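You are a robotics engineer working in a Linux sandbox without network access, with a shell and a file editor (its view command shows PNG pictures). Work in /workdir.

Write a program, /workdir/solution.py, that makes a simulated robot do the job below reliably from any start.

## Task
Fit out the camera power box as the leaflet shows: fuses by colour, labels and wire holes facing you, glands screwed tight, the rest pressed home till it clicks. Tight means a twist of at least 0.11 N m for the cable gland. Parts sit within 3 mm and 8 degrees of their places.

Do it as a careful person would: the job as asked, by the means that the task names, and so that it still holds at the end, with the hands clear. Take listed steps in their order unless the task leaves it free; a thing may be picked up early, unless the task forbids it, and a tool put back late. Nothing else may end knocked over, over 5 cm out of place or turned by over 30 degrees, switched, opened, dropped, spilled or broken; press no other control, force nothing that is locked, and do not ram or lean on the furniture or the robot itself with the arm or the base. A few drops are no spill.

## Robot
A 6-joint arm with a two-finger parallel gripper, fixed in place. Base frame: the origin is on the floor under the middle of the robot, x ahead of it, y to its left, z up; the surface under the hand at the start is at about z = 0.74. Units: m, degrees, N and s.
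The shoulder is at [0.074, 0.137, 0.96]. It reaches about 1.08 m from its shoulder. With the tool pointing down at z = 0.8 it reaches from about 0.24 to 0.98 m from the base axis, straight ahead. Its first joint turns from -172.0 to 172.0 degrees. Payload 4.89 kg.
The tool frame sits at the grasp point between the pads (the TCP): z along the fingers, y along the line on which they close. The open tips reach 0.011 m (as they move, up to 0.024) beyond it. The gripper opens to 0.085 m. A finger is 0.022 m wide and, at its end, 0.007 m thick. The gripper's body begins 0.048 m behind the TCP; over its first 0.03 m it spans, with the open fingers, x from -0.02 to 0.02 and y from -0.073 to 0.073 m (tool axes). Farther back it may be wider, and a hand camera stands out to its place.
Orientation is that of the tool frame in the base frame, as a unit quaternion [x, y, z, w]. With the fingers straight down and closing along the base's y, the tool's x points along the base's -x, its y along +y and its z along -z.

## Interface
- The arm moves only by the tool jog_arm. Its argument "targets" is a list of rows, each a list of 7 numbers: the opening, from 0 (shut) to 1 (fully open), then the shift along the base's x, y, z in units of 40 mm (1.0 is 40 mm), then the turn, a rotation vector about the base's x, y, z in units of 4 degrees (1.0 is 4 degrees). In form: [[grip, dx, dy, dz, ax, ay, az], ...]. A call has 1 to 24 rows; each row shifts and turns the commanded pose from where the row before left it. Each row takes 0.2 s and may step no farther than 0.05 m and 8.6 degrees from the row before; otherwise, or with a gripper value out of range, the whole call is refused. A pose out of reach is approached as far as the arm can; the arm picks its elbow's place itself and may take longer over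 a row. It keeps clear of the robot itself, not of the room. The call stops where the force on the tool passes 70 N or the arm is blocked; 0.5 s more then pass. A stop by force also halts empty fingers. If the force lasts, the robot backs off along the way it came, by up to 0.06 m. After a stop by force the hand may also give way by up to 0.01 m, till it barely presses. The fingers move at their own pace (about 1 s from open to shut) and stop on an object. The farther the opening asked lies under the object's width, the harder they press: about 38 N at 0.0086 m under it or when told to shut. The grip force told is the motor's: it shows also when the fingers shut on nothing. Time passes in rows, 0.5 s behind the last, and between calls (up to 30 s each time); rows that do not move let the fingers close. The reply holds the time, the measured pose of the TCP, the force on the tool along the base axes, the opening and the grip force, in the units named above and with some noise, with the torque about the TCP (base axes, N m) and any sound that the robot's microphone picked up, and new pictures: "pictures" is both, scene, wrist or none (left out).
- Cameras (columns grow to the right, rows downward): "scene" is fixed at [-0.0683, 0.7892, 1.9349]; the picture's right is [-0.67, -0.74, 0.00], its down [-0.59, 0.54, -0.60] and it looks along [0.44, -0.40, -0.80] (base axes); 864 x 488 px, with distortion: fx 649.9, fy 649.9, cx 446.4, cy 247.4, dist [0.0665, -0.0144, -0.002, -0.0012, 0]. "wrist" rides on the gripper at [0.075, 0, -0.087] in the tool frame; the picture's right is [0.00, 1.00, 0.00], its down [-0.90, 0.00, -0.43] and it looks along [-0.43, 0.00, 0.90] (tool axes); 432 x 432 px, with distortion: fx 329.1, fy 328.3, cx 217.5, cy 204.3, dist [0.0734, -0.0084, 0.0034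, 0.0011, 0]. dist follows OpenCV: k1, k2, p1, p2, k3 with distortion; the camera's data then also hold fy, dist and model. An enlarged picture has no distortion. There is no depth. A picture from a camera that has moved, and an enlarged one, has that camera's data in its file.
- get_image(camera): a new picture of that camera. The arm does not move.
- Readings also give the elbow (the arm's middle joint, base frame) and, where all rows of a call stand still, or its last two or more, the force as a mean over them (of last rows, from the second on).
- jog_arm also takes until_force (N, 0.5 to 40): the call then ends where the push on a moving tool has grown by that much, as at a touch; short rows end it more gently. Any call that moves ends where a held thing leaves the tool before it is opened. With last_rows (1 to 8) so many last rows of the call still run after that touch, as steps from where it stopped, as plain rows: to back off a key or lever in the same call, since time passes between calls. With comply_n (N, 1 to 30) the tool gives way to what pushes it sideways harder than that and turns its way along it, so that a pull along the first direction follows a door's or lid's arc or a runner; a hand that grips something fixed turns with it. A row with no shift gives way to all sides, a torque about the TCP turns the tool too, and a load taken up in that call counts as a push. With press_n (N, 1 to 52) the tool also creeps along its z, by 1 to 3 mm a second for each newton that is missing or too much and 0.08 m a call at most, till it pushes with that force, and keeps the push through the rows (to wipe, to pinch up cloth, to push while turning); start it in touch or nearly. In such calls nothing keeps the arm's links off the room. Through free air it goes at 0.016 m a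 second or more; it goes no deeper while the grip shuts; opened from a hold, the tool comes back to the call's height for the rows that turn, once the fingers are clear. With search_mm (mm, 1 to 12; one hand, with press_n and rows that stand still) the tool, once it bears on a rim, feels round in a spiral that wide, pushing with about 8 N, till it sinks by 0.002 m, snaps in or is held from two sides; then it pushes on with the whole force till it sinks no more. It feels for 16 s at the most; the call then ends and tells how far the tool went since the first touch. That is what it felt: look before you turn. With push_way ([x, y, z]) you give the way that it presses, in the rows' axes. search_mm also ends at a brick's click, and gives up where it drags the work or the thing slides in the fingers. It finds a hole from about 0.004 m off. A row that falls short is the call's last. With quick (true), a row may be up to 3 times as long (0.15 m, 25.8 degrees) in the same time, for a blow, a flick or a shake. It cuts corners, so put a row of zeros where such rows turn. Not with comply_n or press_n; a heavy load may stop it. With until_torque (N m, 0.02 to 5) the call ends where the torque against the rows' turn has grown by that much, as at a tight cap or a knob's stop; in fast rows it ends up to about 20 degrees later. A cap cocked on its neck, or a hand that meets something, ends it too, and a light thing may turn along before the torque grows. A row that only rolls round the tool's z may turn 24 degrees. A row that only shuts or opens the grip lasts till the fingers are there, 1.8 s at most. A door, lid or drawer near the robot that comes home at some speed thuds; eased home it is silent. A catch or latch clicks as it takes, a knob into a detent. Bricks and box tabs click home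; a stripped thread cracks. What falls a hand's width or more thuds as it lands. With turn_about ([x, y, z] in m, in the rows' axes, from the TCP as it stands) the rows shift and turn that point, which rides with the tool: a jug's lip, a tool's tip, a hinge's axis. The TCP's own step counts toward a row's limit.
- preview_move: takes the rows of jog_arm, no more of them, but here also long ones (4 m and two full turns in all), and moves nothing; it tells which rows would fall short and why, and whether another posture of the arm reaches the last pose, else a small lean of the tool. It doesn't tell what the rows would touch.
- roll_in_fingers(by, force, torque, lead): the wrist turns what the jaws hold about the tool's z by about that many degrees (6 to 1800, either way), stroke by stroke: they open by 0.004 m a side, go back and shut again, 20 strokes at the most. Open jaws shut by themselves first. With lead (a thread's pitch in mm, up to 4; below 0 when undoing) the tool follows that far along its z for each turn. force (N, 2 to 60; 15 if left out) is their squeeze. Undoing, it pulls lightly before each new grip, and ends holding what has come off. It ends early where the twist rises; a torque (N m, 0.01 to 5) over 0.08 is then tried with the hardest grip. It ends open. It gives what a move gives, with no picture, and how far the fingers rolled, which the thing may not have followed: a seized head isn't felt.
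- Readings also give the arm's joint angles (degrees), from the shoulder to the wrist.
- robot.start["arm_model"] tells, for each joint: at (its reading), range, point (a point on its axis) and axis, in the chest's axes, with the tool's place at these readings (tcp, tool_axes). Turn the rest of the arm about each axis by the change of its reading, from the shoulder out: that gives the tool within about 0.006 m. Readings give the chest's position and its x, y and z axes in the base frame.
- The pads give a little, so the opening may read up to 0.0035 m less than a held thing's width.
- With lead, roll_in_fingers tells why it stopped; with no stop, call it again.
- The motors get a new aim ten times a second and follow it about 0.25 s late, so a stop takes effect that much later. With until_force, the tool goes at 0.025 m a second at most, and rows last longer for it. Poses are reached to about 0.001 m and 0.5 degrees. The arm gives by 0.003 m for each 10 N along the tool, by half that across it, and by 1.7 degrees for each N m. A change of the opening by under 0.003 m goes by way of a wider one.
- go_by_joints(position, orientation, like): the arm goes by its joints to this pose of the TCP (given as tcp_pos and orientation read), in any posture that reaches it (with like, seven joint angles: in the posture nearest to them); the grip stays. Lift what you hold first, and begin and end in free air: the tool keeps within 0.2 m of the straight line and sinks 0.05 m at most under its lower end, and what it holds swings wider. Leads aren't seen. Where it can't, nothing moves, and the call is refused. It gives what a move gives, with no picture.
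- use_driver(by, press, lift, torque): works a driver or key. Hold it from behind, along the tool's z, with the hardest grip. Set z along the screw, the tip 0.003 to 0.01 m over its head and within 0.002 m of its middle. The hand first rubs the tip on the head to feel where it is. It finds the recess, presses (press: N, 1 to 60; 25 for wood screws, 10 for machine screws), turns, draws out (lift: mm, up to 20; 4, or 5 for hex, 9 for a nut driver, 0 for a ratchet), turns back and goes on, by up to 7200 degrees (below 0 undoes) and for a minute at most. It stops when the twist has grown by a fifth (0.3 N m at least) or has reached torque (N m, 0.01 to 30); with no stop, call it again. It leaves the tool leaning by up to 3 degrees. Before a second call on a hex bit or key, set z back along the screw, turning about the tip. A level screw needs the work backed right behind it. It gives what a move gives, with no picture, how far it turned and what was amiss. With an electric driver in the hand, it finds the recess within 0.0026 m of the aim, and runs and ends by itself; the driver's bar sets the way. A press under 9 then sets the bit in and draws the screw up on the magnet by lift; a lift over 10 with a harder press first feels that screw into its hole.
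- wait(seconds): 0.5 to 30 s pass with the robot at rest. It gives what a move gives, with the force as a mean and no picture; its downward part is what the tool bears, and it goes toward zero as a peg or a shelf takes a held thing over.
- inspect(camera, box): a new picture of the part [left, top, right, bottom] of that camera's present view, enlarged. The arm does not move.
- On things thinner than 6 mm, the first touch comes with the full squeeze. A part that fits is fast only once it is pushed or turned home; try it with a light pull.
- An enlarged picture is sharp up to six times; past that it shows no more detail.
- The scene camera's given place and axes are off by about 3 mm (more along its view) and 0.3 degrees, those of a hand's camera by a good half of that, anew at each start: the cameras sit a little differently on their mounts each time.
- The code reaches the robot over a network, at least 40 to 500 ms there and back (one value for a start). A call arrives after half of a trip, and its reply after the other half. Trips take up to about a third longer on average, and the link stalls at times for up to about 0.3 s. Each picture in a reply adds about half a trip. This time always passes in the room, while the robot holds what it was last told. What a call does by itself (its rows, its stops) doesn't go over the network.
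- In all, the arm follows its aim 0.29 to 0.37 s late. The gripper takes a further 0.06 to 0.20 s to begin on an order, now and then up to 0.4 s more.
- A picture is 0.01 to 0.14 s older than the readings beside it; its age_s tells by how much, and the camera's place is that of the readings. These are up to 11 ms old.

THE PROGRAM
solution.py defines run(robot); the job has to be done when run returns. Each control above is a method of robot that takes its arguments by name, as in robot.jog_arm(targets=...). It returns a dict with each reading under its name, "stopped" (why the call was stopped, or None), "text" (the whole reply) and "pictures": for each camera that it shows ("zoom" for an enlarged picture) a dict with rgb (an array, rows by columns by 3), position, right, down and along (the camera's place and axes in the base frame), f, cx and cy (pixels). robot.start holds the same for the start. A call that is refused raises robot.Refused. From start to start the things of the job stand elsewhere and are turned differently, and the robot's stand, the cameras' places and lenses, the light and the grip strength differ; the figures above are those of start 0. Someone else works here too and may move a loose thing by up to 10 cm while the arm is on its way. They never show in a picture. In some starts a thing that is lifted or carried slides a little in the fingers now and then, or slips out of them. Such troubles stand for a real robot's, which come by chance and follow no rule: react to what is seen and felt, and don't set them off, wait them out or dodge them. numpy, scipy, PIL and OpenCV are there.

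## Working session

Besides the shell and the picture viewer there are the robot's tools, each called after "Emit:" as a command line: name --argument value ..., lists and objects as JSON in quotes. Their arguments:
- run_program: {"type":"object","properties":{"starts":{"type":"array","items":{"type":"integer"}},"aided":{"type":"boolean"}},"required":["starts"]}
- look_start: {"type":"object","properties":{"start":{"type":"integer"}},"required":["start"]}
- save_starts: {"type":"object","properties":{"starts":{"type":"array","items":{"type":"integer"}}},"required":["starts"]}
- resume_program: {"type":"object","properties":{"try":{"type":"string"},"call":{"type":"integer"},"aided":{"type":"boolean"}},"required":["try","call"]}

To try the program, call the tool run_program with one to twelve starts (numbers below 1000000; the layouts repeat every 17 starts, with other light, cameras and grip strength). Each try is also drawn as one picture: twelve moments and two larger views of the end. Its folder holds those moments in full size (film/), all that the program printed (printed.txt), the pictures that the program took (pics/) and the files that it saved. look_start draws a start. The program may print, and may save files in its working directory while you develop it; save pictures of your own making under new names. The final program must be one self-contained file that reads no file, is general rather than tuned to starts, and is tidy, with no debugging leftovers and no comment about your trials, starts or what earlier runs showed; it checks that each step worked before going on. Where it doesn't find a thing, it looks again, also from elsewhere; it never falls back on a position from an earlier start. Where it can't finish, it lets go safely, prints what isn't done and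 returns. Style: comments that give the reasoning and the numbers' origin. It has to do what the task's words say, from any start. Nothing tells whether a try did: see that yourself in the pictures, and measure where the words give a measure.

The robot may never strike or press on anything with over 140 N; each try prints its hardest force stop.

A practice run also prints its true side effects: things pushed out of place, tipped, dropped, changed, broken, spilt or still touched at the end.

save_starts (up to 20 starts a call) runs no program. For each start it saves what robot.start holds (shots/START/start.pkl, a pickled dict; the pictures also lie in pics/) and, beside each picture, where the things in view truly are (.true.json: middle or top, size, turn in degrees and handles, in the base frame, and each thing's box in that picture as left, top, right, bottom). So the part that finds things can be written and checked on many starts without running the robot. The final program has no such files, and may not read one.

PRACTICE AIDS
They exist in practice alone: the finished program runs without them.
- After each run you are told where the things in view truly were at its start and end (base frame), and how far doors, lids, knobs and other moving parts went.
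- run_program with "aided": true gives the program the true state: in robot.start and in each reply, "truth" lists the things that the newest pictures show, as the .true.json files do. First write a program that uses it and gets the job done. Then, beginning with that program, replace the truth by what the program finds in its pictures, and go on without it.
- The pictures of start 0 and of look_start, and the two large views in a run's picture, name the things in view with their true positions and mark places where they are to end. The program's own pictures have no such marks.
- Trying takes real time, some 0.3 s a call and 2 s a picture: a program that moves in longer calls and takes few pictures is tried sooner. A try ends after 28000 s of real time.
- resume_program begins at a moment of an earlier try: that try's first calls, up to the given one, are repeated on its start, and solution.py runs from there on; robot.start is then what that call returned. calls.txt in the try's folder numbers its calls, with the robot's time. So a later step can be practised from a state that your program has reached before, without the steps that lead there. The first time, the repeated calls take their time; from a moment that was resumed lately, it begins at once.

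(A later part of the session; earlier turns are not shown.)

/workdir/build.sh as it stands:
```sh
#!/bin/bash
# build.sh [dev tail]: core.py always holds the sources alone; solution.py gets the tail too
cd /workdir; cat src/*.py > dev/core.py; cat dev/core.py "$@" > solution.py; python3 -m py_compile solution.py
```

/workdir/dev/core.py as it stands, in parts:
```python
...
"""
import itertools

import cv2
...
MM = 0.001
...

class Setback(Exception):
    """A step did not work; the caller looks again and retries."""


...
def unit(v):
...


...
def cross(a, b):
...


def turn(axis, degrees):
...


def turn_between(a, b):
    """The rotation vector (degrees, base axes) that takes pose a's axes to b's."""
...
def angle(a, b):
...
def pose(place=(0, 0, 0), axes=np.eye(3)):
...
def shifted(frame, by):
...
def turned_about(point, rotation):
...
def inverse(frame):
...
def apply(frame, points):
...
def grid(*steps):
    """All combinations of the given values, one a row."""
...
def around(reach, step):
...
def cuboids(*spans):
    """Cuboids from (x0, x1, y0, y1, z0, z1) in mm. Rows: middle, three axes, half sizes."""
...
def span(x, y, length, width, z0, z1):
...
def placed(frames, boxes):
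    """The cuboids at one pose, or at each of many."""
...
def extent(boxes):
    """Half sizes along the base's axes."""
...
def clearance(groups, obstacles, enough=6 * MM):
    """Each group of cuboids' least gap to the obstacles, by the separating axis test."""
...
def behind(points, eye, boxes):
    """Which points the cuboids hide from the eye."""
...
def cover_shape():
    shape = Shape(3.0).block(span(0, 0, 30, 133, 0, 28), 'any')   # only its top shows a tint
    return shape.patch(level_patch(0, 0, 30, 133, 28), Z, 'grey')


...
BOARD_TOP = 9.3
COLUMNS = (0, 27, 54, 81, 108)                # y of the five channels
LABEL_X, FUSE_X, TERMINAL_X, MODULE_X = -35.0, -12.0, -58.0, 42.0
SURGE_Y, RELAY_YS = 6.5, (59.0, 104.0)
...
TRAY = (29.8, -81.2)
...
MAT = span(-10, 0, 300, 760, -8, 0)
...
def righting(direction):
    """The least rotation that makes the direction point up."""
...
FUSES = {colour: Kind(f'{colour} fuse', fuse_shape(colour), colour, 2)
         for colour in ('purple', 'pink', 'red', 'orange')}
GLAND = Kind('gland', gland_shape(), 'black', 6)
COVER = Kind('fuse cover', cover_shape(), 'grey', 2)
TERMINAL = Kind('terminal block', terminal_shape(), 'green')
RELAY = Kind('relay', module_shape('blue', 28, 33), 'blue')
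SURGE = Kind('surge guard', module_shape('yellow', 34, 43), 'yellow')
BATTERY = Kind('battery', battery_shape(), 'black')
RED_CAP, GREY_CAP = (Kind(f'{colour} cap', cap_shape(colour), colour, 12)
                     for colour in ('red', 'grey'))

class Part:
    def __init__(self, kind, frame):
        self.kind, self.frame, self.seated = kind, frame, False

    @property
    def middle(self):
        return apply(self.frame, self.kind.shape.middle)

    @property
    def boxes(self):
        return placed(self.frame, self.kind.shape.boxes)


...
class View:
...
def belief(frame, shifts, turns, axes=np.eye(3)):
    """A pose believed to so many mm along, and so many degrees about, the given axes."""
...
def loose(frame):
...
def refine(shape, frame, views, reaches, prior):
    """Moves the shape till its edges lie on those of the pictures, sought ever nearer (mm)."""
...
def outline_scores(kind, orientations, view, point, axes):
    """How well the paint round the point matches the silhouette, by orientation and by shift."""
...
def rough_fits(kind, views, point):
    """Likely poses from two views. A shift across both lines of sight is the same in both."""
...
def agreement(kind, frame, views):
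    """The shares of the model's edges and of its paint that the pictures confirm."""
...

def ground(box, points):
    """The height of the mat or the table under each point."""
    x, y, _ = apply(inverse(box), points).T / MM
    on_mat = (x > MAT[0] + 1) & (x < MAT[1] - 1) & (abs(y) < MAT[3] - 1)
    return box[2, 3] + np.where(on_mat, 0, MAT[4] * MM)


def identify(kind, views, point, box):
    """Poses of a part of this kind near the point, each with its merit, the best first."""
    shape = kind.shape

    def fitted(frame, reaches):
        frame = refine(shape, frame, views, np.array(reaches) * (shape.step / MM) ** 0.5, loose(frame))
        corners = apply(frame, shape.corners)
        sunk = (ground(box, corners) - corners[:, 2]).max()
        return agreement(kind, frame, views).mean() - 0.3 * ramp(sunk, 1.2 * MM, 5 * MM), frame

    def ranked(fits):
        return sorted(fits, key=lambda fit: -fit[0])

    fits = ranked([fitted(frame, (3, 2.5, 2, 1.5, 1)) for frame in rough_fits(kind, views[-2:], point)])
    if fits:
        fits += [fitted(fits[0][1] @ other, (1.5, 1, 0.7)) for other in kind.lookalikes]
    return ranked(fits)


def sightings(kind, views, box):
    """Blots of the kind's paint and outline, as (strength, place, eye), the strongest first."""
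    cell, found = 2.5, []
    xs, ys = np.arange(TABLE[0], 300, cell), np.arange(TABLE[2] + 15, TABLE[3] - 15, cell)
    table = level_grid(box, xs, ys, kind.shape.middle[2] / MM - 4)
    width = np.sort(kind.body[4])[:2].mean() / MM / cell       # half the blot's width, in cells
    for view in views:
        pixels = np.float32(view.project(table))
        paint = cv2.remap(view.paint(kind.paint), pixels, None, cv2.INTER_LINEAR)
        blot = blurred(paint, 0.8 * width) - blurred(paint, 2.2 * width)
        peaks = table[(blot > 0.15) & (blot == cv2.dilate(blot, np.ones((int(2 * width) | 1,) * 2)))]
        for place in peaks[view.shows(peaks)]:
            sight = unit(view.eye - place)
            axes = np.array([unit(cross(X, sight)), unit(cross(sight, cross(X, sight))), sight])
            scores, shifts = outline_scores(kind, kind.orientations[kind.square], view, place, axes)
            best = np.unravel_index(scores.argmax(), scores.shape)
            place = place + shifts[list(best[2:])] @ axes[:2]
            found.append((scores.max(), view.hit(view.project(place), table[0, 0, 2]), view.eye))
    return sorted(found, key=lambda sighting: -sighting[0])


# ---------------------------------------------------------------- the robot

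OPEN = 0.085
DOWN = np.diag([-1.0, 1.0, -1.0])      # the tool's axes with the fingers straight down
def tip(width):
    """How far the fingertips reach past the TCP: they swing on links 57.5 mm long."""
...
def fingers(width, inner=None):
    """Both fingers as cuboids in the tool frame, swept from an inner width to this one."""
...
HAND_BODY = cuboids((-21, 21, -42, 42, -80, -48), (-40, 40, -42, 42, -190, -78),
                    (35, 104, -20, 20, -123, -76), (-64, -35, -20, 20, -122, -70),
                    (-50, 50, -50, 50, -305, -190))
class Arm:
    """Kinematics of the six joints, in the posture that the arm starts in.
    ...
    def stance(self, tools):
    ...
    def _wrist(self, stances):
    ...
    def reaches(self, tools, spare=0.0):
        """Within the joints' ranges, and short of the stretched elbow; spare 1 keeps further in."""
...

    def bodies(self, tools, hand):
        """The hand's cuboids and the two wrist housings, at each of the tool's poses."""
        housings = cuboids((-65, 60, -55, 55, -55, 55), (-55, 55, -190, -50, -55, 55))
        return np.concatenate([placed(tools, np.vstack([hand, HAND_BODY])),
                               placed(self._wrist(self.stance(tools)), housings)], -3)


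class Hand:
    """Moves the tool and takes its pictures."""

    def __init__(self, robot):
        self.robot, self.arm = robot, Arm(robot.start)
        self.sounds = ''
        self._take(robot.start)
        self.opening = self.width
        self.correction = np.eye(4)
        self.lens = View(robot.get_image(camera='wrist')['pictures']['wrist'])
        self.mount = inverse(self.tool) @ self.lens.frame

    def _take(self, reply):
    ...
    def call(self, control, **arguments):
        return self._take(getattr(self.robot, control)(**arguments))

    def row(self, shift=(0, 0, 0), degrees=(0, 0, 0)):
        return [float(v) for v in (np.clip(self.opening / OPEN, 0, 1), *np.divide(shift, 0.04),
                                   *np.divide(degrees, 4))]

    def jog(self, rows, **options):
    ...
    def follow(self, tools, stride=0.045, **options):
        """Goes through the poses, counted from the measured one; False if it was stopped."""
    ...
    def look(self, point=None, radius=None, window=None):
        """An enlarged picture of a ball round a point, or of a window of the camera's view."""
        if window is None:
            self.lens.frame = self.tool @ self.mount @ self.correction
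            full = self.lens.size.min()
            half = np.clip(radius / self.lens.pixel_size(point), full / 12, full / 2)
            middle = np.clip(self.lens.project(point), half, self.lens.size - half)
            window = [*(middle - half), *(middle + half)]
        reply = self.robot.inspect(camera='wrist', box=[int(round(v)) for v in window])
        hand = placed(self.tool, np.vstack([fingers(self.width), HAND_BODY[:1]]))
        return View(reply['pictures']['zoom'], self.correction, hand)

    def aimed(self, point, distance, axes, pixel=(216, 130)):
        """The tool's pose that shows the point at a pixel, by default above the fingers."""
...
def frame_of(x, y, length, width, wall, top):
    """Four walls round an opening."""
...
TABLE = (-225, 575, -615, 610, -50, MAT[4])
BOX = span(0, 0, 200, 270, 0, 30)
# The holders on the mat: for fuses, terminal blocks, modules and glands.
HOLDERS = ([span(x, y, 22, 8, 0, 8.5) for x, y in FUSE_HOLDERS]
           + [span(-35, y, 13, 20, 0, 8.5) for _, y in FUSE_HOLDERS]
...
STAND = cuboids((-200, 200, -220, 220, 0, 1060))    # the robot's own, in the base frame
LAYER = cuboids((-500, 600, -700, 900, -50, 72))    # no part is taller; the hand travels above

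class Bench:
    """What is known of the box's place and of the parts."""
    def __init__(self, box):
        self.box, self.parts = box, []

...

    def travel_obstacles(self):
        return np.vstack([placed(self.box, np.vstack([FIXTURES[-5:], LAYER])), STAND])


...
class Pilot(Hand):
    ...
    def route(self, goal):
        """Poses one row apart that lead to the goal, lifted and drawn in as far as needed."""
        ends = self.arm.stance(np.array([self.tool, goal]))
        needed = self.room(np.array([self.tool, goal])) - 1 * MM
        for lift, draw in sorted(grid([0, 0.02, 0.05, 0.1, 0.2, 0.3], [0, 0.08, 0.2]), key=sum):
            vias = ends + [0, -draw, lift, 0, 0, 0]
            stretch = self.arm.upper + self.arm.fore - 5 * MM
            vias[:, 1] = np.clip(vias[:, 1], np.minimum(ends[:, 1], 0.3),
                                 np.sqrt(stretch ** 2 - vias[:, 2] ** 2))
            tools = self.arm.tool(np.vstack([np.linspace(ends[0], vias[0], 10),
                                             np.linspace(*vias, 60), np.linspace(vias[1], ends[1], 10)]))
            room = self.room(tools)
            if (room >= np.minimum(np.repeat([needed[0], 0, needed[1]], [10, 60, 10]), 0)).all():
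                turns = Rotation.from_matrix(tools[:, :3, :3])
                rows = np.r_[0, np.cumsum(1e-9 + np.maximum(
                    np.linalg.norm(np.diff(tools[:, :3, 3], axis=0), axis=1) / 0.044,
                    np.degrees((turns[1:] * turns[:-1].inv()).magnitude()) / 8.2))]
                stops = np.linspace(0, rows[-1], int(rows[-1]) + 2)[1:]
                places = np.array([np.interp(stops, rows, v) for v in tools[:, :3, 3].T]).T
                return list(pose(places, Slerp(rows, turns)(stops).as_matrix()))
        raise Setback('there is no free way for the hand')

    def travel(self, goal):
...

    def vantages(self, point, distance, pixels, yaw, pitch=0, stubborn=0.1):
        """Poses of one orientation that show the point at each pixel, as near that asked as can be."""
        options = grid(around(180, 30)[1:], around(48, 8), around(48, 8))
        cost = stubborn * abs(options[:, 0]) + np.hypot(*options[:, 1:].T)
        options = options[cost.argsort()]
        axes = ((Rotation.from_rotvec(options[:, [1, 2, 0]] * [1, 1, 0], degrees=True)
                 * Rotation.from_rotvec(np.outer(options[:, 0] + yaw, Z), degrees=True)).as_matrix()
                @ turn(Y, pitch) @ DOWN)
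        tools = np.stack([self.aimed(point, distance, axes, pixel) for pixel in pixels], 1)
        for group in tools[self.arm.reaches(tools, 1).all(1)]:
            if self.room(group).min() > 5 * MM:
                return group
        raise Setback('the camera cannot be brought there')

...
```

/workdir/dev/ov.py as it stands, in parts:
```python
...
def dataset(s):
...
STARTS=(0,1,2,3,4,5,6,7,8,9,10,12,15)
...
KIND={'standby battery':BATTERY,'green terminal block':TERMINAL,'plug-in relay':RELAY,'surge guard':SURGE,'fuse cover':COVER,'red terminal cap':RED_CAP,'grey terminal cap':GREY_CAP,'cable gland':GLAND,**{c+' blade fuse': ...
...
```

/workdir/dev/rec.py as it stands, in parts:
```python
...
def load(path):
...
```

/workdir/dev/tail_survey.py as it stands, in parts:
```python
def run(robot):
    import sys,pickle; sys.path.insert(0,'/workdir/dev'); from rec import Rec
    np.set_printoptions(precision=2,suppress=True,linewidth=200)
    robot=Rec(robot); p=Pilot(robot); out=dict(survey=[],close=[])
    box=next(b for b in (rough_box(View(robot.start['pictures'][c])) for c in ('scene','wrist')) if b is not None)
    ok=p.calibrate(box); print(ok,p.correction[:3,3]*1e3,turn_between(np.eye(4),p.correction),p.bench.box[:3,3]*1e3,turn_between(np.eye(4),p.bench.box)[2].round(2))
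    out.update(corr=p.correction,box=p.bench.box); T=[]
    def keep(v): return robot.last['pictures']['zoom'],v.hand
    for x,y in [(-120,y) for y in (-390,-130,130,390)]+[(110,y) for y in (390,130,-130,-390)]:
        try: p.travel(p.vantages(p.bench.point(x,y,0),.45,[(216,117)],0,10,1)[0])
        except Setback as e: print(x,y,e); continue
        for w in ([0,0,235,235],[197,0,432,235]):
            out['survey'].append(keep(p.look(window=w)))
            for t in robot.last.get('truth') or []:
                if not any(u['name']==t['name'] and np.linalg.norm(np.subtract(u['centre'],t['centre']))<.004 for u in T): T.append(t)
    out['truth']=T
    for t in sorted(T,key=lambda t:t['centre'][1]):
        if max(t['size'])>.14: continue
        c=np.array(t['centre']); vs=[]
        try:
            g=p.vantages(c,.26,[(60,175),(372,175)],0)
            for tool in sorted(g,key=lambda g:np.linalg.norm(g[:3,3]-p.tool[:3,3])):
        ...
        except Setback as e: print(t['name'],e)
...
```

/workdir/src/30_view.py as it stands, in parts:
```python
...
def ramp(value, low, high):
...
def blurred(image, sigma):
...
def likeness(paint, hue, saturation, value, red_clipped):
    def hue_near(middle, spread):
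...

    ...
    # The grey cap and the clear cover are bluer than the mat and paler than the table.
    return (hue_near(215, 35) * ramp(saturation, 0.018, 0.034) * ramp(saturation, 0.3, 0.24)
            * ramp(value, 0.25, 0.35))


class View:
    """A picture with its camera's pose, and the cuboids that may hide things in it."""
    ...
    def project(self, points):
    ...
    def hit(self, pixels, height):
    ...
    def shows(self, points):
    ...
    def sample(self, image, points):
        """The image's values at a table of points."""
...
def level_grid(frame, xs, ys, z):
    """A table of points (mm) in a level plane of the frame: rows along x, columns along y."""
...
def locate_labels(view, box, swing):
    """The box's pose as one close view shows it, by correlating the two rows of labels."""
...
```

View /workdir/v/a.png

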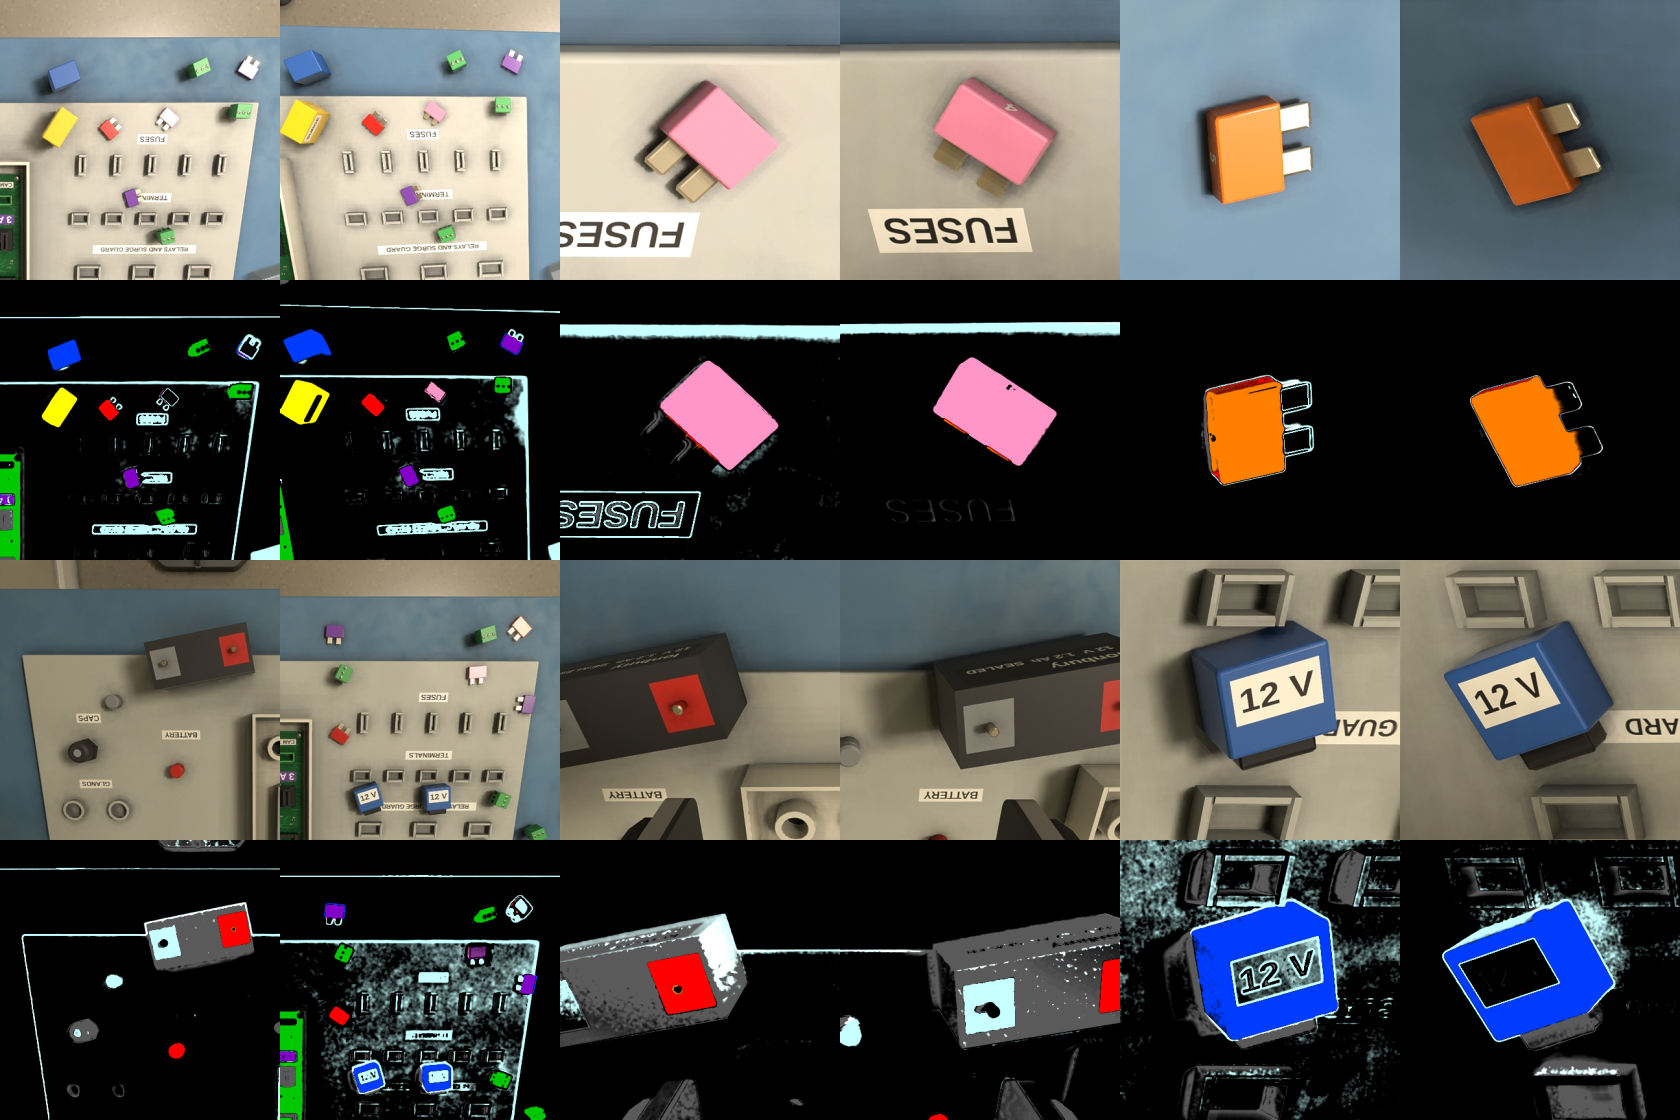

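```bash
cd /workdir && python3 - <<'E'
def sub(path,*pairs):
    s=open(path).read()
    for a,b in zip(pairs[::2],pairs[1::2]):
        assert a in s,(path,a); s=s.replace(a,b)
    open(path,'w').write(s)
open('dev/ed.py','w').write('''def sub(path,*pairs):
    path='/workdir/src/'+[f for f in __import__('os').listdir('/workdir/src') if path in f][0]
    s=open(path).read()
    for a,b in zip(pairs[::2],pairs[1::2]):
        if isinstance(a,tuple):
            i=s.index(a[0]); j=s.index(a[1],i) if a[1] else len(s); s=s[:i]+b+s[j:]
        else:
            assert s.count(a)==1,(path,a,s.count(a)); s=s.replace(a,b)
    open(path,'w').write(s)
''')
import sys; sys.path.insert(0,'dev'); from ed import sub
sub('20_',"Z, 'grey')","Z, 'clear')")
sub('25_',"cover_shape(), 'grey'","cover_shape(), 'clear'",
"class Part:","""# What lies on the bench; the tall parts come first, since they may hide the others.
STOCK = {BATTERY: 1, SURGE: 1, RELAY: 2, GLAND: 2, COVER: 1, TERMINAL: 5, RED_CAP: 1, GREY_CAP: 1}


class Part:""")
sub('30_',"""    return (hue_near(215, 35) * ramp(saturation, 0.018, 0.034) * ramp(saturation, 0.3, 0.24)
            * ramp(value, 0.25, 0.35))""","""    least = 0.04 if paint == 'grey' else 0.026
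    return (hue_near(215, 35) * ramp(saturation, least - 0.008, least + 0.008)
            * ramp(saturation, 0.3, 0.24) * ramp(value, 0.25, 0.35) * ~red_clipped)""")
sub('37_',"def identify(kind, views, point, box):","def identify(kind, views, point, box, guesses=()):",
"""        return agreement(kind, frame, views).mean() - 0.3 * ramp(sunk, 1.2 * MM, 5 * MM), frame
""","""        unlikely = 0.3 * ramp(sunk, 1.5 * MM, 5 * MM) + 0.06 * (frame[2, 2] < -0.7)
        return agreement(kind, frame, views).mean() - unlikely, frame
""",
"""    fits = ranked([fitted(frame, (3, 2.5, 2, 1.5, 1)) for frame in rough_fits(kind, views[-2:], point)])
""","""    fits = ranked([fitted(frame, (3, 2.5, 2, 1.5, 1))
                   for frame in [*guesses, *rough_fits(kind, views[-2:], point)]])
""",
("        blot = blurred(paint, 0.8","    return sorted(found"),"""        blot = blurred(paint, 0.8 * width) - blurred(paint, 2.2 * width)
        peaks = (blot > 0.15) & (blot == cv2.dilate(blot, np.ones((int(2 * width) | 1,) * 2)))
        # More of the paint all round means a cloth or the board rather than a part.
        crowding = cv2.blur(paint, (int(12 * width),) * 2)[peaks]
        for place, crowd in zip(table[peaks], crowding):
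            sight = unit(view.eye - place)
            axes = np.array([unit(cross(X, sight)), unit(cross(sight, cross(X, sight))), sight])
            scores, shifts = outline_scores(kind, kind.orientations[kind.square], view, place, axes)
            best = np.unravel_index(scores.argmax(), scores.shape)
            place = view.hit(view.project(place + shifts[list(best[2:])] @ axes[:2]), place[2])
            if view.shows(place[None])[0] and within(TABLE, box, place):
                found.append((scores.max() - 0.5 * crowd - 0.15 * within(BOX, box, place),
                              place, view.eye))
""",
("def ground(box","def identify"),'''def within(limits, box, points, inset=1):
    """Whether the points lie over an area of the box's frame."""
    x, y, _ = apply(inverse(box), points).T / MM
    return ((x > limits[0] + inset) & (x < limits[1] - inset)
            & (y > limits[2] + inset) & (y < limits[3] - inset))


def ground(box, points):
    """The height of the mat or the table under each point."""
    return box[2, 3] + np.where(within(MAT, box, points), 0, MAT[4] * MM)


''')
sub('40_',"        self.correction = np.eye(4)\n","        self.correction, self.white = np.eye(4), 160\n",
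"self.correction, hand)","self.correction, hand, self.white)",
"np.vstack([fingers(self.width), HAND_BODY[:1]])","np.vstack([fingers(self.width + 3 * MM), HAND_BODY[:1]])",
"""        return self._take(getattr(self.robot, control)(**arguments))
""","""        try:
            return self._take(getattr(self.robot, control)(**arguments))
        except self.robot.Refused as refusal:
            raise Setback(f'the robot refused a move: {refusal}') from None
""",
("    def bodies(self, tools, hand):","class Hand"),'''    def bodies(self, tools, hand):
        """The hand's cuboids and, last, the two wrist housings, at each of the tool's poses."""
        housings = cuboids((-65, 60, -55, 55, -55, 55), (-55, 55, -190, -50, -55, 55))
        return np.concatenate([placed(tools, np.vstack([hand, HAND_BODY])),
                               placed(self._wrist(self.stance(tools)), housings)], -3)


''')
sub('45_',"    def travel_obstacles","""    def loose(self, kind=None):
        return [part for part in self.parts if not part.seated and kind in (None, part.kind)]

    def travel_obstacles""")
sub('50_',("    def vantages(",None),'''    def vantages(self, point, distance, pixels, yaw, pitch=0, stubborn=1.0, dislike=None):
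        """Poses of one orientation that show the point at each of the pixels.

        They keep as near to the yaw and pitch as the arm's reach allows, and as
        the cost that `dislike` puts on places of the lens.
        """
        leans = grid(around(48, 8), around(48, 8), around(180, 30)[1:])
        axes = (Rotation.from_rotvec(leans * [1, 1, 0], degrees=True)
                * Rotation.from_rotvec((leans + yaw) * Z, degrees=True)).as_matrix()
        tools = np.stack([self.aimed(point, distance, axes @ turn(Y, pitch) @ DOWN, pixel)
                          for pixel in pixels], 1)
        cost = np.hypot(*leans[:, :2].T) + stubborn * abs(leans[:, 2])
        if dislike:
            cost += sum(dislike(eyes) for eyes in np.swapaxes((tools @ self.mount)[..., :3, 3], 0, 1))
        tools = tools[cost.argsort()]
        for group in tools[self.arm.reaches(tools, 1).all(1)]:
            if self.room(group).min() > 0:
                return sorted(group, key=lambda tool: np.linalg.norm((tool - self.tool)[:3, 3]))
        raise Setback('the camera cannot be brought there')

    def heading(self):
        """The tool's turn about the vertical."""
        return np.degrees(np.arctan2(-self.tool[0, 1], self.tool[1, 1]))

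    def above(self, tool, way=Z):
        """The pose from which the tool comes straight in: hand and load clear of every part."""
        bodies = self.arm.bodies(tool, np.vstack([fingers(min(self.width, self.opening)), self.load]))
        lowest = (bodies[:, 0, 2] - extent(bodies)[:, 2]).min()
        return shifted(tool, way * max(self.bench.point(0, 0, CEILING + 4)[2] - lowest, 0) / way[2])

    def feel(self, tool, force=5.0, stride=5 * MM):
        """Goes straight to the pose, but stops at a touch; True if it touched."""
        return not self.follow([tool], stride, until_force=force)

    def rise(self, way=Z):
        """Draws back gently for 12 mm, then up to the height of travel."""
        self.jog([self.row(way * step * MM) for step in (2, 4, 6)])
        self.follow([self.above(self.tool, way)], 0.025)


''',
"        needed = self.room(np.array([self.tool, goal])) - 1 * MM\n","        needed = np.minimum(self.room(np.array([self.tool, goal])), 0)\n",
"""            room = self.room(tools)
            if (room >= np.minimum(np.repeat([needed[0], 0, needed[1]], [10, 60, 10]), 0)).all():""","""            if (self.room(tools) > np.repeat([needed[0], 0, needed[1]], [10, 60, 10]) - 2 * MM).all():""")
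sub('45_',"LAYER = cuboids((-500, 600, -700, 900, -50, 72))    # no part is taller; the hand travels above","CEILING = 72                                        # no part stands taller; the hand travels above\nLAYER = cuboids((-500, 600, -700, 900, -50, CEILING))")
E
cat > src/55_scout.py <<'E'
# --------------------------------------------------- finding the box and parts

class Scout:
    """Looks for the box and the parts, and keeps the bench's record of them."""

    def __init__(self, pilot):
        self.pilot, self.fuse_kinds = pilot, []
        if not any(box is not None and self.calibrate(box) for box in map(rough_box, self.overviews())):
            raise Setback('the box was not found')
        self.bench = pilot.bench
        self.stock = {**STOCK, **Counter(self.fuse_kinds)}

    def overviews(self):
        """The first pictures, then more from on high with the arm swung to either side."""
        pilot = self.pilot
        yield from map(View, pilot.robot.start['pictures'].values())
        for swing in (0, 0.5, -0.5, 1.0):
            high = np.array([swing, 0.35, 0.4, 0, 0, 0])
            pilot.follow(pilot.arm.tool(np.linspace(pilot.arm.stance(pilot.tool), high, 12)))
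            for camera in ('wrist', 'scene'):
                yield View(pilot.robot.get_image(camera=camera)['pictures'][camera])

    def calibrate(self, box):
        """Looks at the board's labels from all round; False if the box is not there."""
        pilot, views, boxes = self.pilot, [], []
        bench = pilot.bench = Bench(box)
        # A pure shift tells the camera's roll from the box's turn, turns tell its
        # offsets from the box's, and near and far views tell its offsets from its tilt.
        for yaw, pitch, column, distance in (
                (0, 0, 100, 0.27), (0, 0, 332, 0.27), (80, 0, 216, 0.2), (0, 24, 216, 0.2),
                (0, -22, 216, 0.22), (-80, 0, 216, 0.2), (0, 10, 216, 0.48)):
            middle = bench.point(-52, COLUMNS[2], BOARD_TOP)
            pilot.travel(pilot.vantages(middle, distance, [(column, 125)], yaw, pitch)[0])
            view = pilot.look(middle, (76 if views else 95) * MM)
            box = locate_labels(view, bench.box, 1 if views else 8)
            if box is not None:
                bench.box, views, boxes = box, views + [view], boxes + [box]
        if len(views) < 5:
            return False
        pilot.correction, bench.box, misfit = calibrate(views, boxes)
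        # The mat round the box is the white by which colours are judged.
        wide = pilot.look(window=(0, 0, 432, 432))
        mat = level_grid(bench.box, [-145, -130, -115, 115, 130], around(200, 10), 0).reshape(-1, 3)
        pilot.white = np.median(wide.sample(wide.rgb, mat[None, wide.shows(mat)])[0], 0)
        for view in views:
            view.frame, view.white = view.given @ pilot.correction, pilot.white
        labels = [level_grid(bench.box, LABEL_X + around(4, 1), y + around(9, 1), BOARD_TOP)
                  for y in COLUMNS]
        self.fuse_kinds = [max(FUSES.values(), key=lambda kind: sum(
            view.sample(view.paint(kind.paint), label).mean() for view in views)) for label in labels]
        return misfit < 0.3 * MM

    def missing(self, kind):
        return self.stock[kind] - sum(part.kind is kind for part in self.bench.parts)

    def screens(self, *but):
        """What may stand between the lens and a part."""
        return np.vstack([placed(self.bench.box, WALLS)]
                         + [part.boxes for part in self.bench.parts if part not in but])

    def look(self, point, radius, *but):
        view = self.pilot.look(point, radius)
        view.blockers = np.vstack([view.hand, self.screens(*but)])
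        return view

    def scan(self, points, yaw=0, distance=0.45):
        """Two wide pictures from above each point: the halves of the view beyond the fingers."""
        pilot, views = self.pilot, []
        for point in points:
            with suppress(Setback):
                pilot.travel(pilot.vantages(point, distance, [(216, 117)], yaw, 10)[0])
                views += [pilot.look(window=(left, 0, left + 235, 235)) for left in (0, 197)]
        return views

    def survey(self, again=0):
        """Scans the whole bench; when repeated, from other places."""
        ys = np.array([-390, -130, 130, 390] if again % 2 == 0 else [-500, -260, 0, 260, 500])
        points = [self.bench.point(x, side * y, 0) for x, side in ((-120, 1), (110, -1)) for y in ys]
        self.take_stock(self.scan(points, (0, 30, -30)[again % 3]), 0.5 - 0.1 * min(again, 2))

    def take_stock(self, views, least):
        """Forgets parts that are gone, then measures blots stronger than `least` till none is missing."""
        for part in self.bench.loose():
            shown = [view for view in views if view.shows(apply(part.frame, part.kind.shape.corners)).all()
                     and not behind(part.middle[None], view.eye, self.screens(part))[0]]
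            if shown and max(agreement(part.kind, part.frame, [view])[1] for view in shown) < 0.5:
                self.bench.parts.remove(part)
        for kind in self.stock:
            tried = []
            for strength, place, eye in sightings(kind, views, self.bench.box) if self.missing(kind) > 0 else ():
                if strength < least or self.missing(kind) <= 0 or len(tried) > self.stock[kind] + 3:
                    break
                known = np.vstack([cuboids()] + [part.boxes for part in self.bench.parts])
                if not (behind(place[None] - 0.01 * (eye - place), eye, known)[0]
                        or any(np.linalg.norm(place - other) < kind.shape.radius for other in tried)):
                    tried.append(place)
                    with suppress(Setback):
                        self.measure(kind, place)

    def measure(self, kind, point):
        """Finds the part near the point from pairs of slanting views, and puts it on record."""
        pilot, radius, views, fits = self.pilot, kind.shape.radius, [], []
        distance, column = (0.34, 105) if kind.large else (0.26, 60)
        # Glare can make one fuse look like another, and the red cap shares a fuse's colour.
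        alike = [RED_CAP, *FUSES.values()]
        kinds = [other for other in alike if other in self.stock] if kind in alike else [kind]

        def dislike(eyes):
            """Views that something blocks, and views that have been had."""
            samples = point + grid([-0.4, 0.4], [-0.4, 0.4], [0]) * radius
            return (sum(12 * behind(eyes, sample, self.screens()) for sample in samples)
                    + sum(ramp(angle(eyes - point, view.eye - point), 30, 0) * 30 for view in views))

        for _ in range(3):
            for tool in pilot.vantages(point, distance, [(column, 175), (432 - column, 175)],
                                       pilot.heading(), stubborn=0.1, dislike=dislike):
                pilot.travel(tool)
                views.append(self.look(point, 1.3 * radius + 14 * MM))
            fits = sorted([(*fit, other) for other in kinds for fit in identify(
                other, views, point, self.bench.box, [f[1] for f in fits[:1] if f[2] is other])],
                key=lambda fit: -fit[0])
            if not fits or fits[0][0] < 0.5:
                return None
            merit, frame, kind = fits[0]
            point = apply(frame, kind.shape.middle)
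            rival = max([m for m, f, other in fits if other is not kind or kind.apart(f, frame) > 25],
                        default=0)
            log('measure', kind.name, len(views), round(merit, 2), round(merit - rival, 2), apply(inverse(self.bench.box), point) / MM, round(angle(frame[:3, 2], Z)))
            if merit > 0.78 and merit - rival > 0.035:
                break
        if merit < 0.68:
            return None
        part = Part(kind, self.settled(kind, frame, views))
        self.bench.parts = [other for other in self.bench.parts if other.seated
                            or np.linalg.norm(other.middle - point) > 6 * MM] + [part]
        return part

    def settled(self, kind, frame, views):
        """A part that lies all but flat on the ground lies quite flat."""
        shape = kind.shape
        if kind.folds == 12:        # a cap's roll is free: make its x axis level
            frame = frame @ pose(axes=turn(Z, np.degrees(np.arctan2(-frame[2, 0], frame[2, 1]))))
        up = max(np.vstack([frame[:3, :3].T, -frame[:3, :3].T]), key=lambda axis: axis[2])
        corners = apply(frame, shape.corners)
        if (angle(up, Z) < (1.5 if kind.large else 4.5)
                and (corners[:, 2] - ground(self.bench.box, corners)).min() < 2 * MM):
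            frame = turned_about(apply(frame, shape.middle), righting(up)) @ frame
            frame = refine(shape, frame, views, (1, 0.7), belief(frame, (5, 5, 5), (0.01, 0.01, 10)))
        return frame


E
cat > src/60_plan.py <<'E'
# --------------------------------------------------------------- planning grips

PAD = 11 * MM          # half a finger's width
SKIM = 0.4 * MM        # how near a fingertip may come to anything


def play(kind):
    """How much wider than the part the fingers open."""
    return (10 if kind.large else 5) * MM


@lru_cache(maxsize=None)
def ways_to_hold(kind):
    """Poses of the tool in the part's frame, with the width held and a cost for a poor hold."""
    thin = kind.body[4].min() < 3 * MM
    closings = [turn(Z, a) @ X for a in range(0, 360, 30 if kind.round else 90)] + [Z, -Z] * thin
    holds, widths, costs = [], [], []
    for closing in closings:
        middle, half = kind.body[0], kind.body[4].copy()
        endways = abs(closing[2]) > 0.5           # from a fuse's head to the tips of its blades
        if endways:
            middle, half[2], half[0] = kind.shape.middle, kind.shape.middle[2], 7 * MM
        up = Y if endways else Z
        side = cross(closing, up)
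        # A round part touches the pads along a line; a strip stands for it.
        width, wide = (2 * half[0], 4 * MM) if kind.round else (2 * abs(closing) @ half, abs(side) @ half)
        if width + play(kind) > OPEN:
            continue
        high, shares = abs(up) @ half, (np.arange(12) - 5.5) / 6
        face = grid(shares * wide, shares * high) @ np.array([side, up])
        for tilt in range(-180, 180, 3 if thin else 5 if kind.large else 10):
            along = -turn(closing, tilt) @ up
            x = cross(closing, along)
            near = (face @ along).min()
            depths = np.arange(3 * MM, min(3 * MM - 2 * near, 31 * MM), (1 if thin else 2) * MM)
            offsets = grid(around(12 * MM, 1.5 * MM) if thin else around(0.7 * wide + 5 * MM, 4 * MM),
                           near + depths)
            touch = (ramp(PAD - abs(face @ x - offsets[:, :1]), -0.5 * MM, 0.5 * MM)
                     * ramp(offsets[:, 1:] - face @ along, -0.5 * MM, 0.5 * MM))
            area = touch.mean(1) * 4 * wide * high / MM ** 2
            good = area > (200 if kind.large else 14 if thin else 40)
            lopsided = abs(touch[good] @ (face @ side)) / touch[good].sum(1) / MM
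            offsets = offsets[good]
            holds.append(pose(middle + (offsets - [0, tip(width)]) @ np.array([x, along]),
                              np.c_[x, closing, along]))
            widths.append(np.full(good.sum(), round(width, 5)))
            costs.append(40 / np.sqrt(area[good]) + (2 if kind.round else 0.3) * lopsided + 4 * endways
                         + 0.03 * (abs(offsets[:, 0]) + offsets[:, 1] - near) / MM)
    return np.concatenate(holds), np.concatenate(widths), np.concatenate(costs)


Grip = namedtuple('Grip', 'cost hold width')
NO_GRIP = Grip(np.inf, None, None)
# A pose of a part with what stands round it (None: an empty table anywhere in
# reach), and the tool's lean, in degrees, that costs one point there.
Site = namedtuple('Site', 'frame obstacles lean')
Move = namedtuple('Move', 'grip target final')


class Planner:
    """Chooses how to grip a part, and where to set it down first if no grip fits both ends."""

    def __init__(self, arm, bench):
        self.arm, self.bench = arm, bench
        self.shunned = []        # poses of the tool at which something went wrong

    def site(self, part, frame, lean):
        """The slab that the part rests on is left out; the fingers may skim that."""
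        lowest = apply(frame, part.kind.shape.corners)[:, 2].min()
        on_mat = lowest > self.bench.box[2, 3] - 2.5 * MM
        return Site(frame, self.bench.obstacles(part)[2 if on_mat else 1:], lean)

    def trouble(self, kind, tools, width, obstacles):
        """A cost for each pose of the tool: infinite if out of reach or in collision."""
        cost = np.full(len(tools), np.inf)
        able = self.arm.reaches(tools, 1) & self.arm.reaches(shifted(tools, 0.09 * Z), 1)
        tools = tools[able]
        bodies = self.arm.bodies(tools, fingers(width + play(kind), width))
        gap = clearance(bodies, obstacles, 3 * MM)
        cost[able] = (np.where(gap > SKIM, 3 * ramp(gap, 3 * MM, 0) ** 2, np.inf)
                      + 0.1 * abs(self.arm.stance(tools)[:, 5]))
        for tool in self.shunned:
            cost[able] += 3 * ((np.linalg.norm((tools - tool)[:, :3, 3], axis=1) < 8 * MM)
                               & (np.linalg.norm((tools - tool)[:, :3, :3], axis=(1, 2)) < 0.35))
        return cost

    def best_grip(self, kind, *sites, limit=np.inf):
        """The cheapest grip that suits all the sites; the costly checks are made last."""
        holds, widths, cost = ways_to_hold(kind)
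        floors = [apply(site.frame, kind.shape.corners)[:, 2].min() + SKIM for site in sites]
        for site, floor in zip(sites, floors):
            x, y, z, height = (site.frame[2] @ holds).T
            lowest = height + tip(widths) * z - PAD * abs(x) - (widths / 2 + 8 * MM) * abs(y)
            cost = cost + np.where((z < -0.3) & (lowest > floor),
                                   (np.degrees(np.arccos(np.clip(-z, -1, 1))) / site.lean) ** 2, np.inf)
        order, best = cost.argsort(), NO_GRIP
        for first in range(0, len(order), 200):
            batch = order[first:first + 200]
            if cost[batch[0]] >= min(best.cost, limit):
                break
            for width in np.unique(widths[batch]):
                chosen = batch[widths[batch] == width]
                for site, floor in zip(sites, floors):
                    body = placed(site.frame @ holds[chosen], HAND_BODY)
                    chosen = chosen[(body[..., 0, 2] - extent(body)[..., 2]).min(1) > floor]
                    if site.obstacles is not None:
                        cost[chosen] += self.trouble(kind, site.frame @ holds[chosen], width, site.obstacles)
                    chosen = chosen[cost[chosen] < min(best.cost, limit)]
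                if len(chosen):
                    k = chosen[cost[chosen].argmin()]
                    best = Grip(cost[k], holds[k], width)
        return best

    @staticmethod
    def rests(kind):
        """The part at rest on an empty table, on each face that will bear it; the best first."""
        ups = [Y, -Y] if kind in FUSES.values() else [Z] if kind.large else [Z, X, -X, Y, -Y]
        frames = [pose(axes=righting(up)) @ pose(-kind.shape.middle) for up in ups]
        return [Site(shifted(frame, -Z * apply(frame, kind.shape.corners)[:, 2].min()), None, 30)
                for frame in frames]

    def plan(self, part, seat=None):
        """The next move toward the seat, or with no seat just out of the way; None if there is none."""
        kind, here = part.kind, self.site(part, part.frame, 30)
        # A gland is rolled about the tool's axis, so it must be held straight.
        seats = [] if seat is None else [
            self.site(part, seat @ pose(axes=turn(Z, a)), 3 if kind is GLAND else 12)
            for a in range(0, 360, 360 // min(kind.folds, 4))]

        def to_seat(site):
            best = Move(NO_GRIP, None, True)
            for end in seats:
                grip = self.best_grip(kind, site, end, limit=best.grip.cost)
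                best = best if grip is NO_GRIP else Move(grip, end.frame, True)
            return best

        direct = to_seat(here)
        if direct.grip.cost < 10:        # no two grips together are cheaper
            return direct
        rests, detours = self.rests(kind), []
        onward = [to_seat(rest).grip for rest in rests]
        for rest, last in zip(rests, onward):
            first = self.best_grip(kind, rest, here, limit=direct.grip.cost)
            detours.append((first.cost + (last.cost if seats else 0) + 1, rest, first, last))
            if seats and rest is not rests[0] and first is not NO_GRIP:
                second = self.best_grip(kind, rest, rests[0])
                detours.append((first.cost + second.cost + onward[0].cost + 2, rest, first, second))
        for cost, rest, first, second in sorted(detours, key=lambda detour: detour[0]):
            spot = self.free_spot(part, rest, first, second) if cost < direct.grip.cost else None
            if spot is not None:
                return Move(first, spot, False)
        return direct if direct.target is not None else None

    def free_spot(self, part, rest, *grips):
        """The nearest clear, level place where the part can rest with room for the grips."""
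        bench, kind = self.bench, part.kind
        margin = kind.shape.radius / MM + 12
        spots = level_grid(bench.box, np.arange(-190, 211, 20), around(540, 20), 0).reshape(-1, 3)
        spots[:, 2] = ground(bench.box, spots)
        spots = spots[within(TABLE, bench.box, spots, margin + 15) & ~within(BOX, bench.box, spots)
                      & (within(MAT, bench.box, spots, margin - 8) | ~within(MAT, bench.box, spots, -margin))]
        obstacles = np.vstack([bench.obstacles(part)[2:], bench.cloths])
        room = placed(pose(spots), cuboids(span(0, 0, 2 * margin, 2 * margin, 1, 60)))
        spots = spots[clearance(room, obstacles) > 0]
        spots = spots[(np.linalg.norm(spots - part.middle, axis=1)
                       + np.linalg.norm(spots - bench.box[:3, 3], axis=1)).argsort()]
        yaws = np.array([turn(Z, yaw) for yaw in range(0, 360, 30)])
        for first in range(0, len(spots), 30):
            frames = (pose(spots[first:first + 30, None], yaws) @ rest.frame).reshape(-1, 4, 4)
            on_table = ~within(MAT, bench.box, frames[:, :3, 3])
            cost = np.linspace(0, 0.3, len(frames))
            for grip in grips:
                if grip is not NO_GRIP:
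                    cost += self.trouble(kind, frames @ grip.hold, grip.width, obstacles)
                    cost[on_table] += self.trouble(kind, frames[on_table] @ grip.hold, grip.width,
                                                   bench.obstacles()[1:2])
            if cost.min() < 1.5:
                return frames[cost.argmin()]
        return None


E
python3 - <<'E'
import sys; sys.path.insert(0,'/workdir/dev'); from ed import sub
sub('10_',"import itertools\n","from collections import Counter, namedtuple\nfrom contextlib import suppress\nfrom functools import lru_cache\n",
"class Setback","def log(*a): pass\n\n\nclass Setback")
sub('25_',"""> 0.99

""","""> 0.99

    def apart(self, frame, other):
        \"\"\"By how many degrees two poses of the part differ.\"\"\"
        if self.round:
            return angle(frame[:3, 2], other[:3, 2])
        return min(np.linalg.norm(turn_between(frame, other @ pose(axes=turn(Z, a))))
                   for a in range(0, 360, 360 // self.folds))

""")
sub('45_',"BOX = span(0, 0, 200, 270, 0, 30)\n","BOX = span(0, 0, 200, 270, 0, 30)\nWALLS = cuboids(*frame_of(0, 0, 200, 270, 3, BOX[5]))\n","self.box, self.parts = box, []","self.box, self.parts, self.cloths = box, [], cuboids()")
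sub('37_',"def sightings(",'''def cloths(views, box):
    """Cuboids over the wide green and yellow patches outside the box."""
    table = level_grid(box, np.arange(TABLE[0], 400, 5), np.arange(*TABLE[2:4], 5), 5)
    covered = np.zeros(table.shape[:2], bool)
    for view in views:
        paint = view.sample(view.paint('green') + view.paint('yellow'), table) * view.frames(table)
        _, labels, stats, _ = cv2.connectedComponentsWithStats(np.uint8(paint > 0.5))
        covered |= (labels > 0) & (stats[labels, cv2.CC_STAT_AREA] > 200)    # over 50 square cm
    cells = table[::3, ::3][covered[::3, ::3]]
    cells = cells[~within(BOX, box, cells, -20)]
    return placed(pose(cells), cuboids(span(0, 0, 15, 15, -13, 20))).reshape(-1, 5, 3)


def sightings(''')
sub('55_',"        self.take_stock(self.scan(points, (0, 30, -30)[again % 3]), 0.5 - 0.1 * min(again, 2))","""        views = self.scan(points, (0, 30, -30)[again % 3])
        self.bench.cloths = cloths(views, self.bench.box)
        self.take_stock(views, 0.45 - 0.08 * min(again, 2))""")
E
./build.sh; cd dev; cat > t12.py <<'E'
from ov import *
allf=pickle.load(open('allf.pkl','rb'))
for k in (FUSES['red'],TERMINAL,RELAY,SURGE,COVER,BATTERY,GLAND,RED_CAP): t=time.time(); print(k.name,len(ways_to_hold(k)[0]),round(time.time()-t,2),end='; ')
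print()
for s in STARTS:
    o=dataset(s); b=Bench(o['box']); sc=Scout.__new__(Scout); sc.bench=b; b.cloths=cloths(o['views'],b.box)
    for i,(t,vs) in enumerate(o['closeups']):
        k=KIND[t['name']]; f=allf[s,i]
        if k is RED_CAP and f[2,2]<0: f=f@turned_about(k.shape.middle,turn(X,180))
        b.parts.append(Part(k,sc.settled(k,f,vs)))
    pl=Planner(Arm(pickle.load(open(f'../shots/{s}/start.pkl','rb'))),b); t0=time.time(); out=[]
    jobs=[(FUSES[c],(FUSE_X,y,14.7)) for c,y in zip('purple orange red purple pink'.split(),COLUMNS[::-1])]+[(COVER,(FUSE_X,54,9.3))]+[(TERMINAL,(TERMINAL_X,y,10.5)) for y in COLUMNS[::-1]]+[(RELAY,(42,y,10.2)) for y in RELAY_YS]+[(SURGE,(42,6.5,10.2)),(BATTERY,(*TRAY,3)),(RED_CAP,(TRAY[0]+33,TRAY[1],55))]
    for k,p in jobs:
        seat=b.box@pose(np.array(p)*MM); part=b.loose(k)[0]; txt=k.name.split()[-1][:3]
        for n in range(4):
            m=pl.plan(part,seat)
            if m is None: txt+=' NONE'; break
            txt+=' %.0f/%.0f(%.0f)'%(angle((part.frame@m.grip.hold)[:3,2],-Z),angle((m.target@m.grip.hold)[:3,2],-Z),m.grip.cost); part.frame=m.target
            if m.final: break
        part.frame=seat; part.seated=True
        if n or m is None or m.grip.cost>6.5: out.append(txt)
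    print(s,len(b.cloths),' | '.join(out),round(time.time()-t0,1))
E
export OMP_NUM_THREADS=1 OPENBLAS_NUM_THREADS=1; python3 t12.py
```

```text
Traceback (most recent call last):
  File "/workdir/dev/t12.py", line 3, in <module>
    for k in (FUSES['red'],TERMINAL,RELAY,SURGE,COVER,BATTERY,GLAND,RED_CAP): t=time.time(); print(k.name,len(ways_to_hold(k)[0]),round(time.time()-t,2),end='; ')
                                                                                                              ~~~~~~~~~~~~^^^
  File "/workdir/dev/core.py", line 1315, in ways_to_hold
    closings = [turn(Z, a) @ X for a in range(0, 360, 30 if kind.round else 90)] + [Z, -Z] * thin
                                                                                   ~~~~~~~~^~~~~~
TypeError: can't multiply sequence by non-int of type 'numpy.bool'
```

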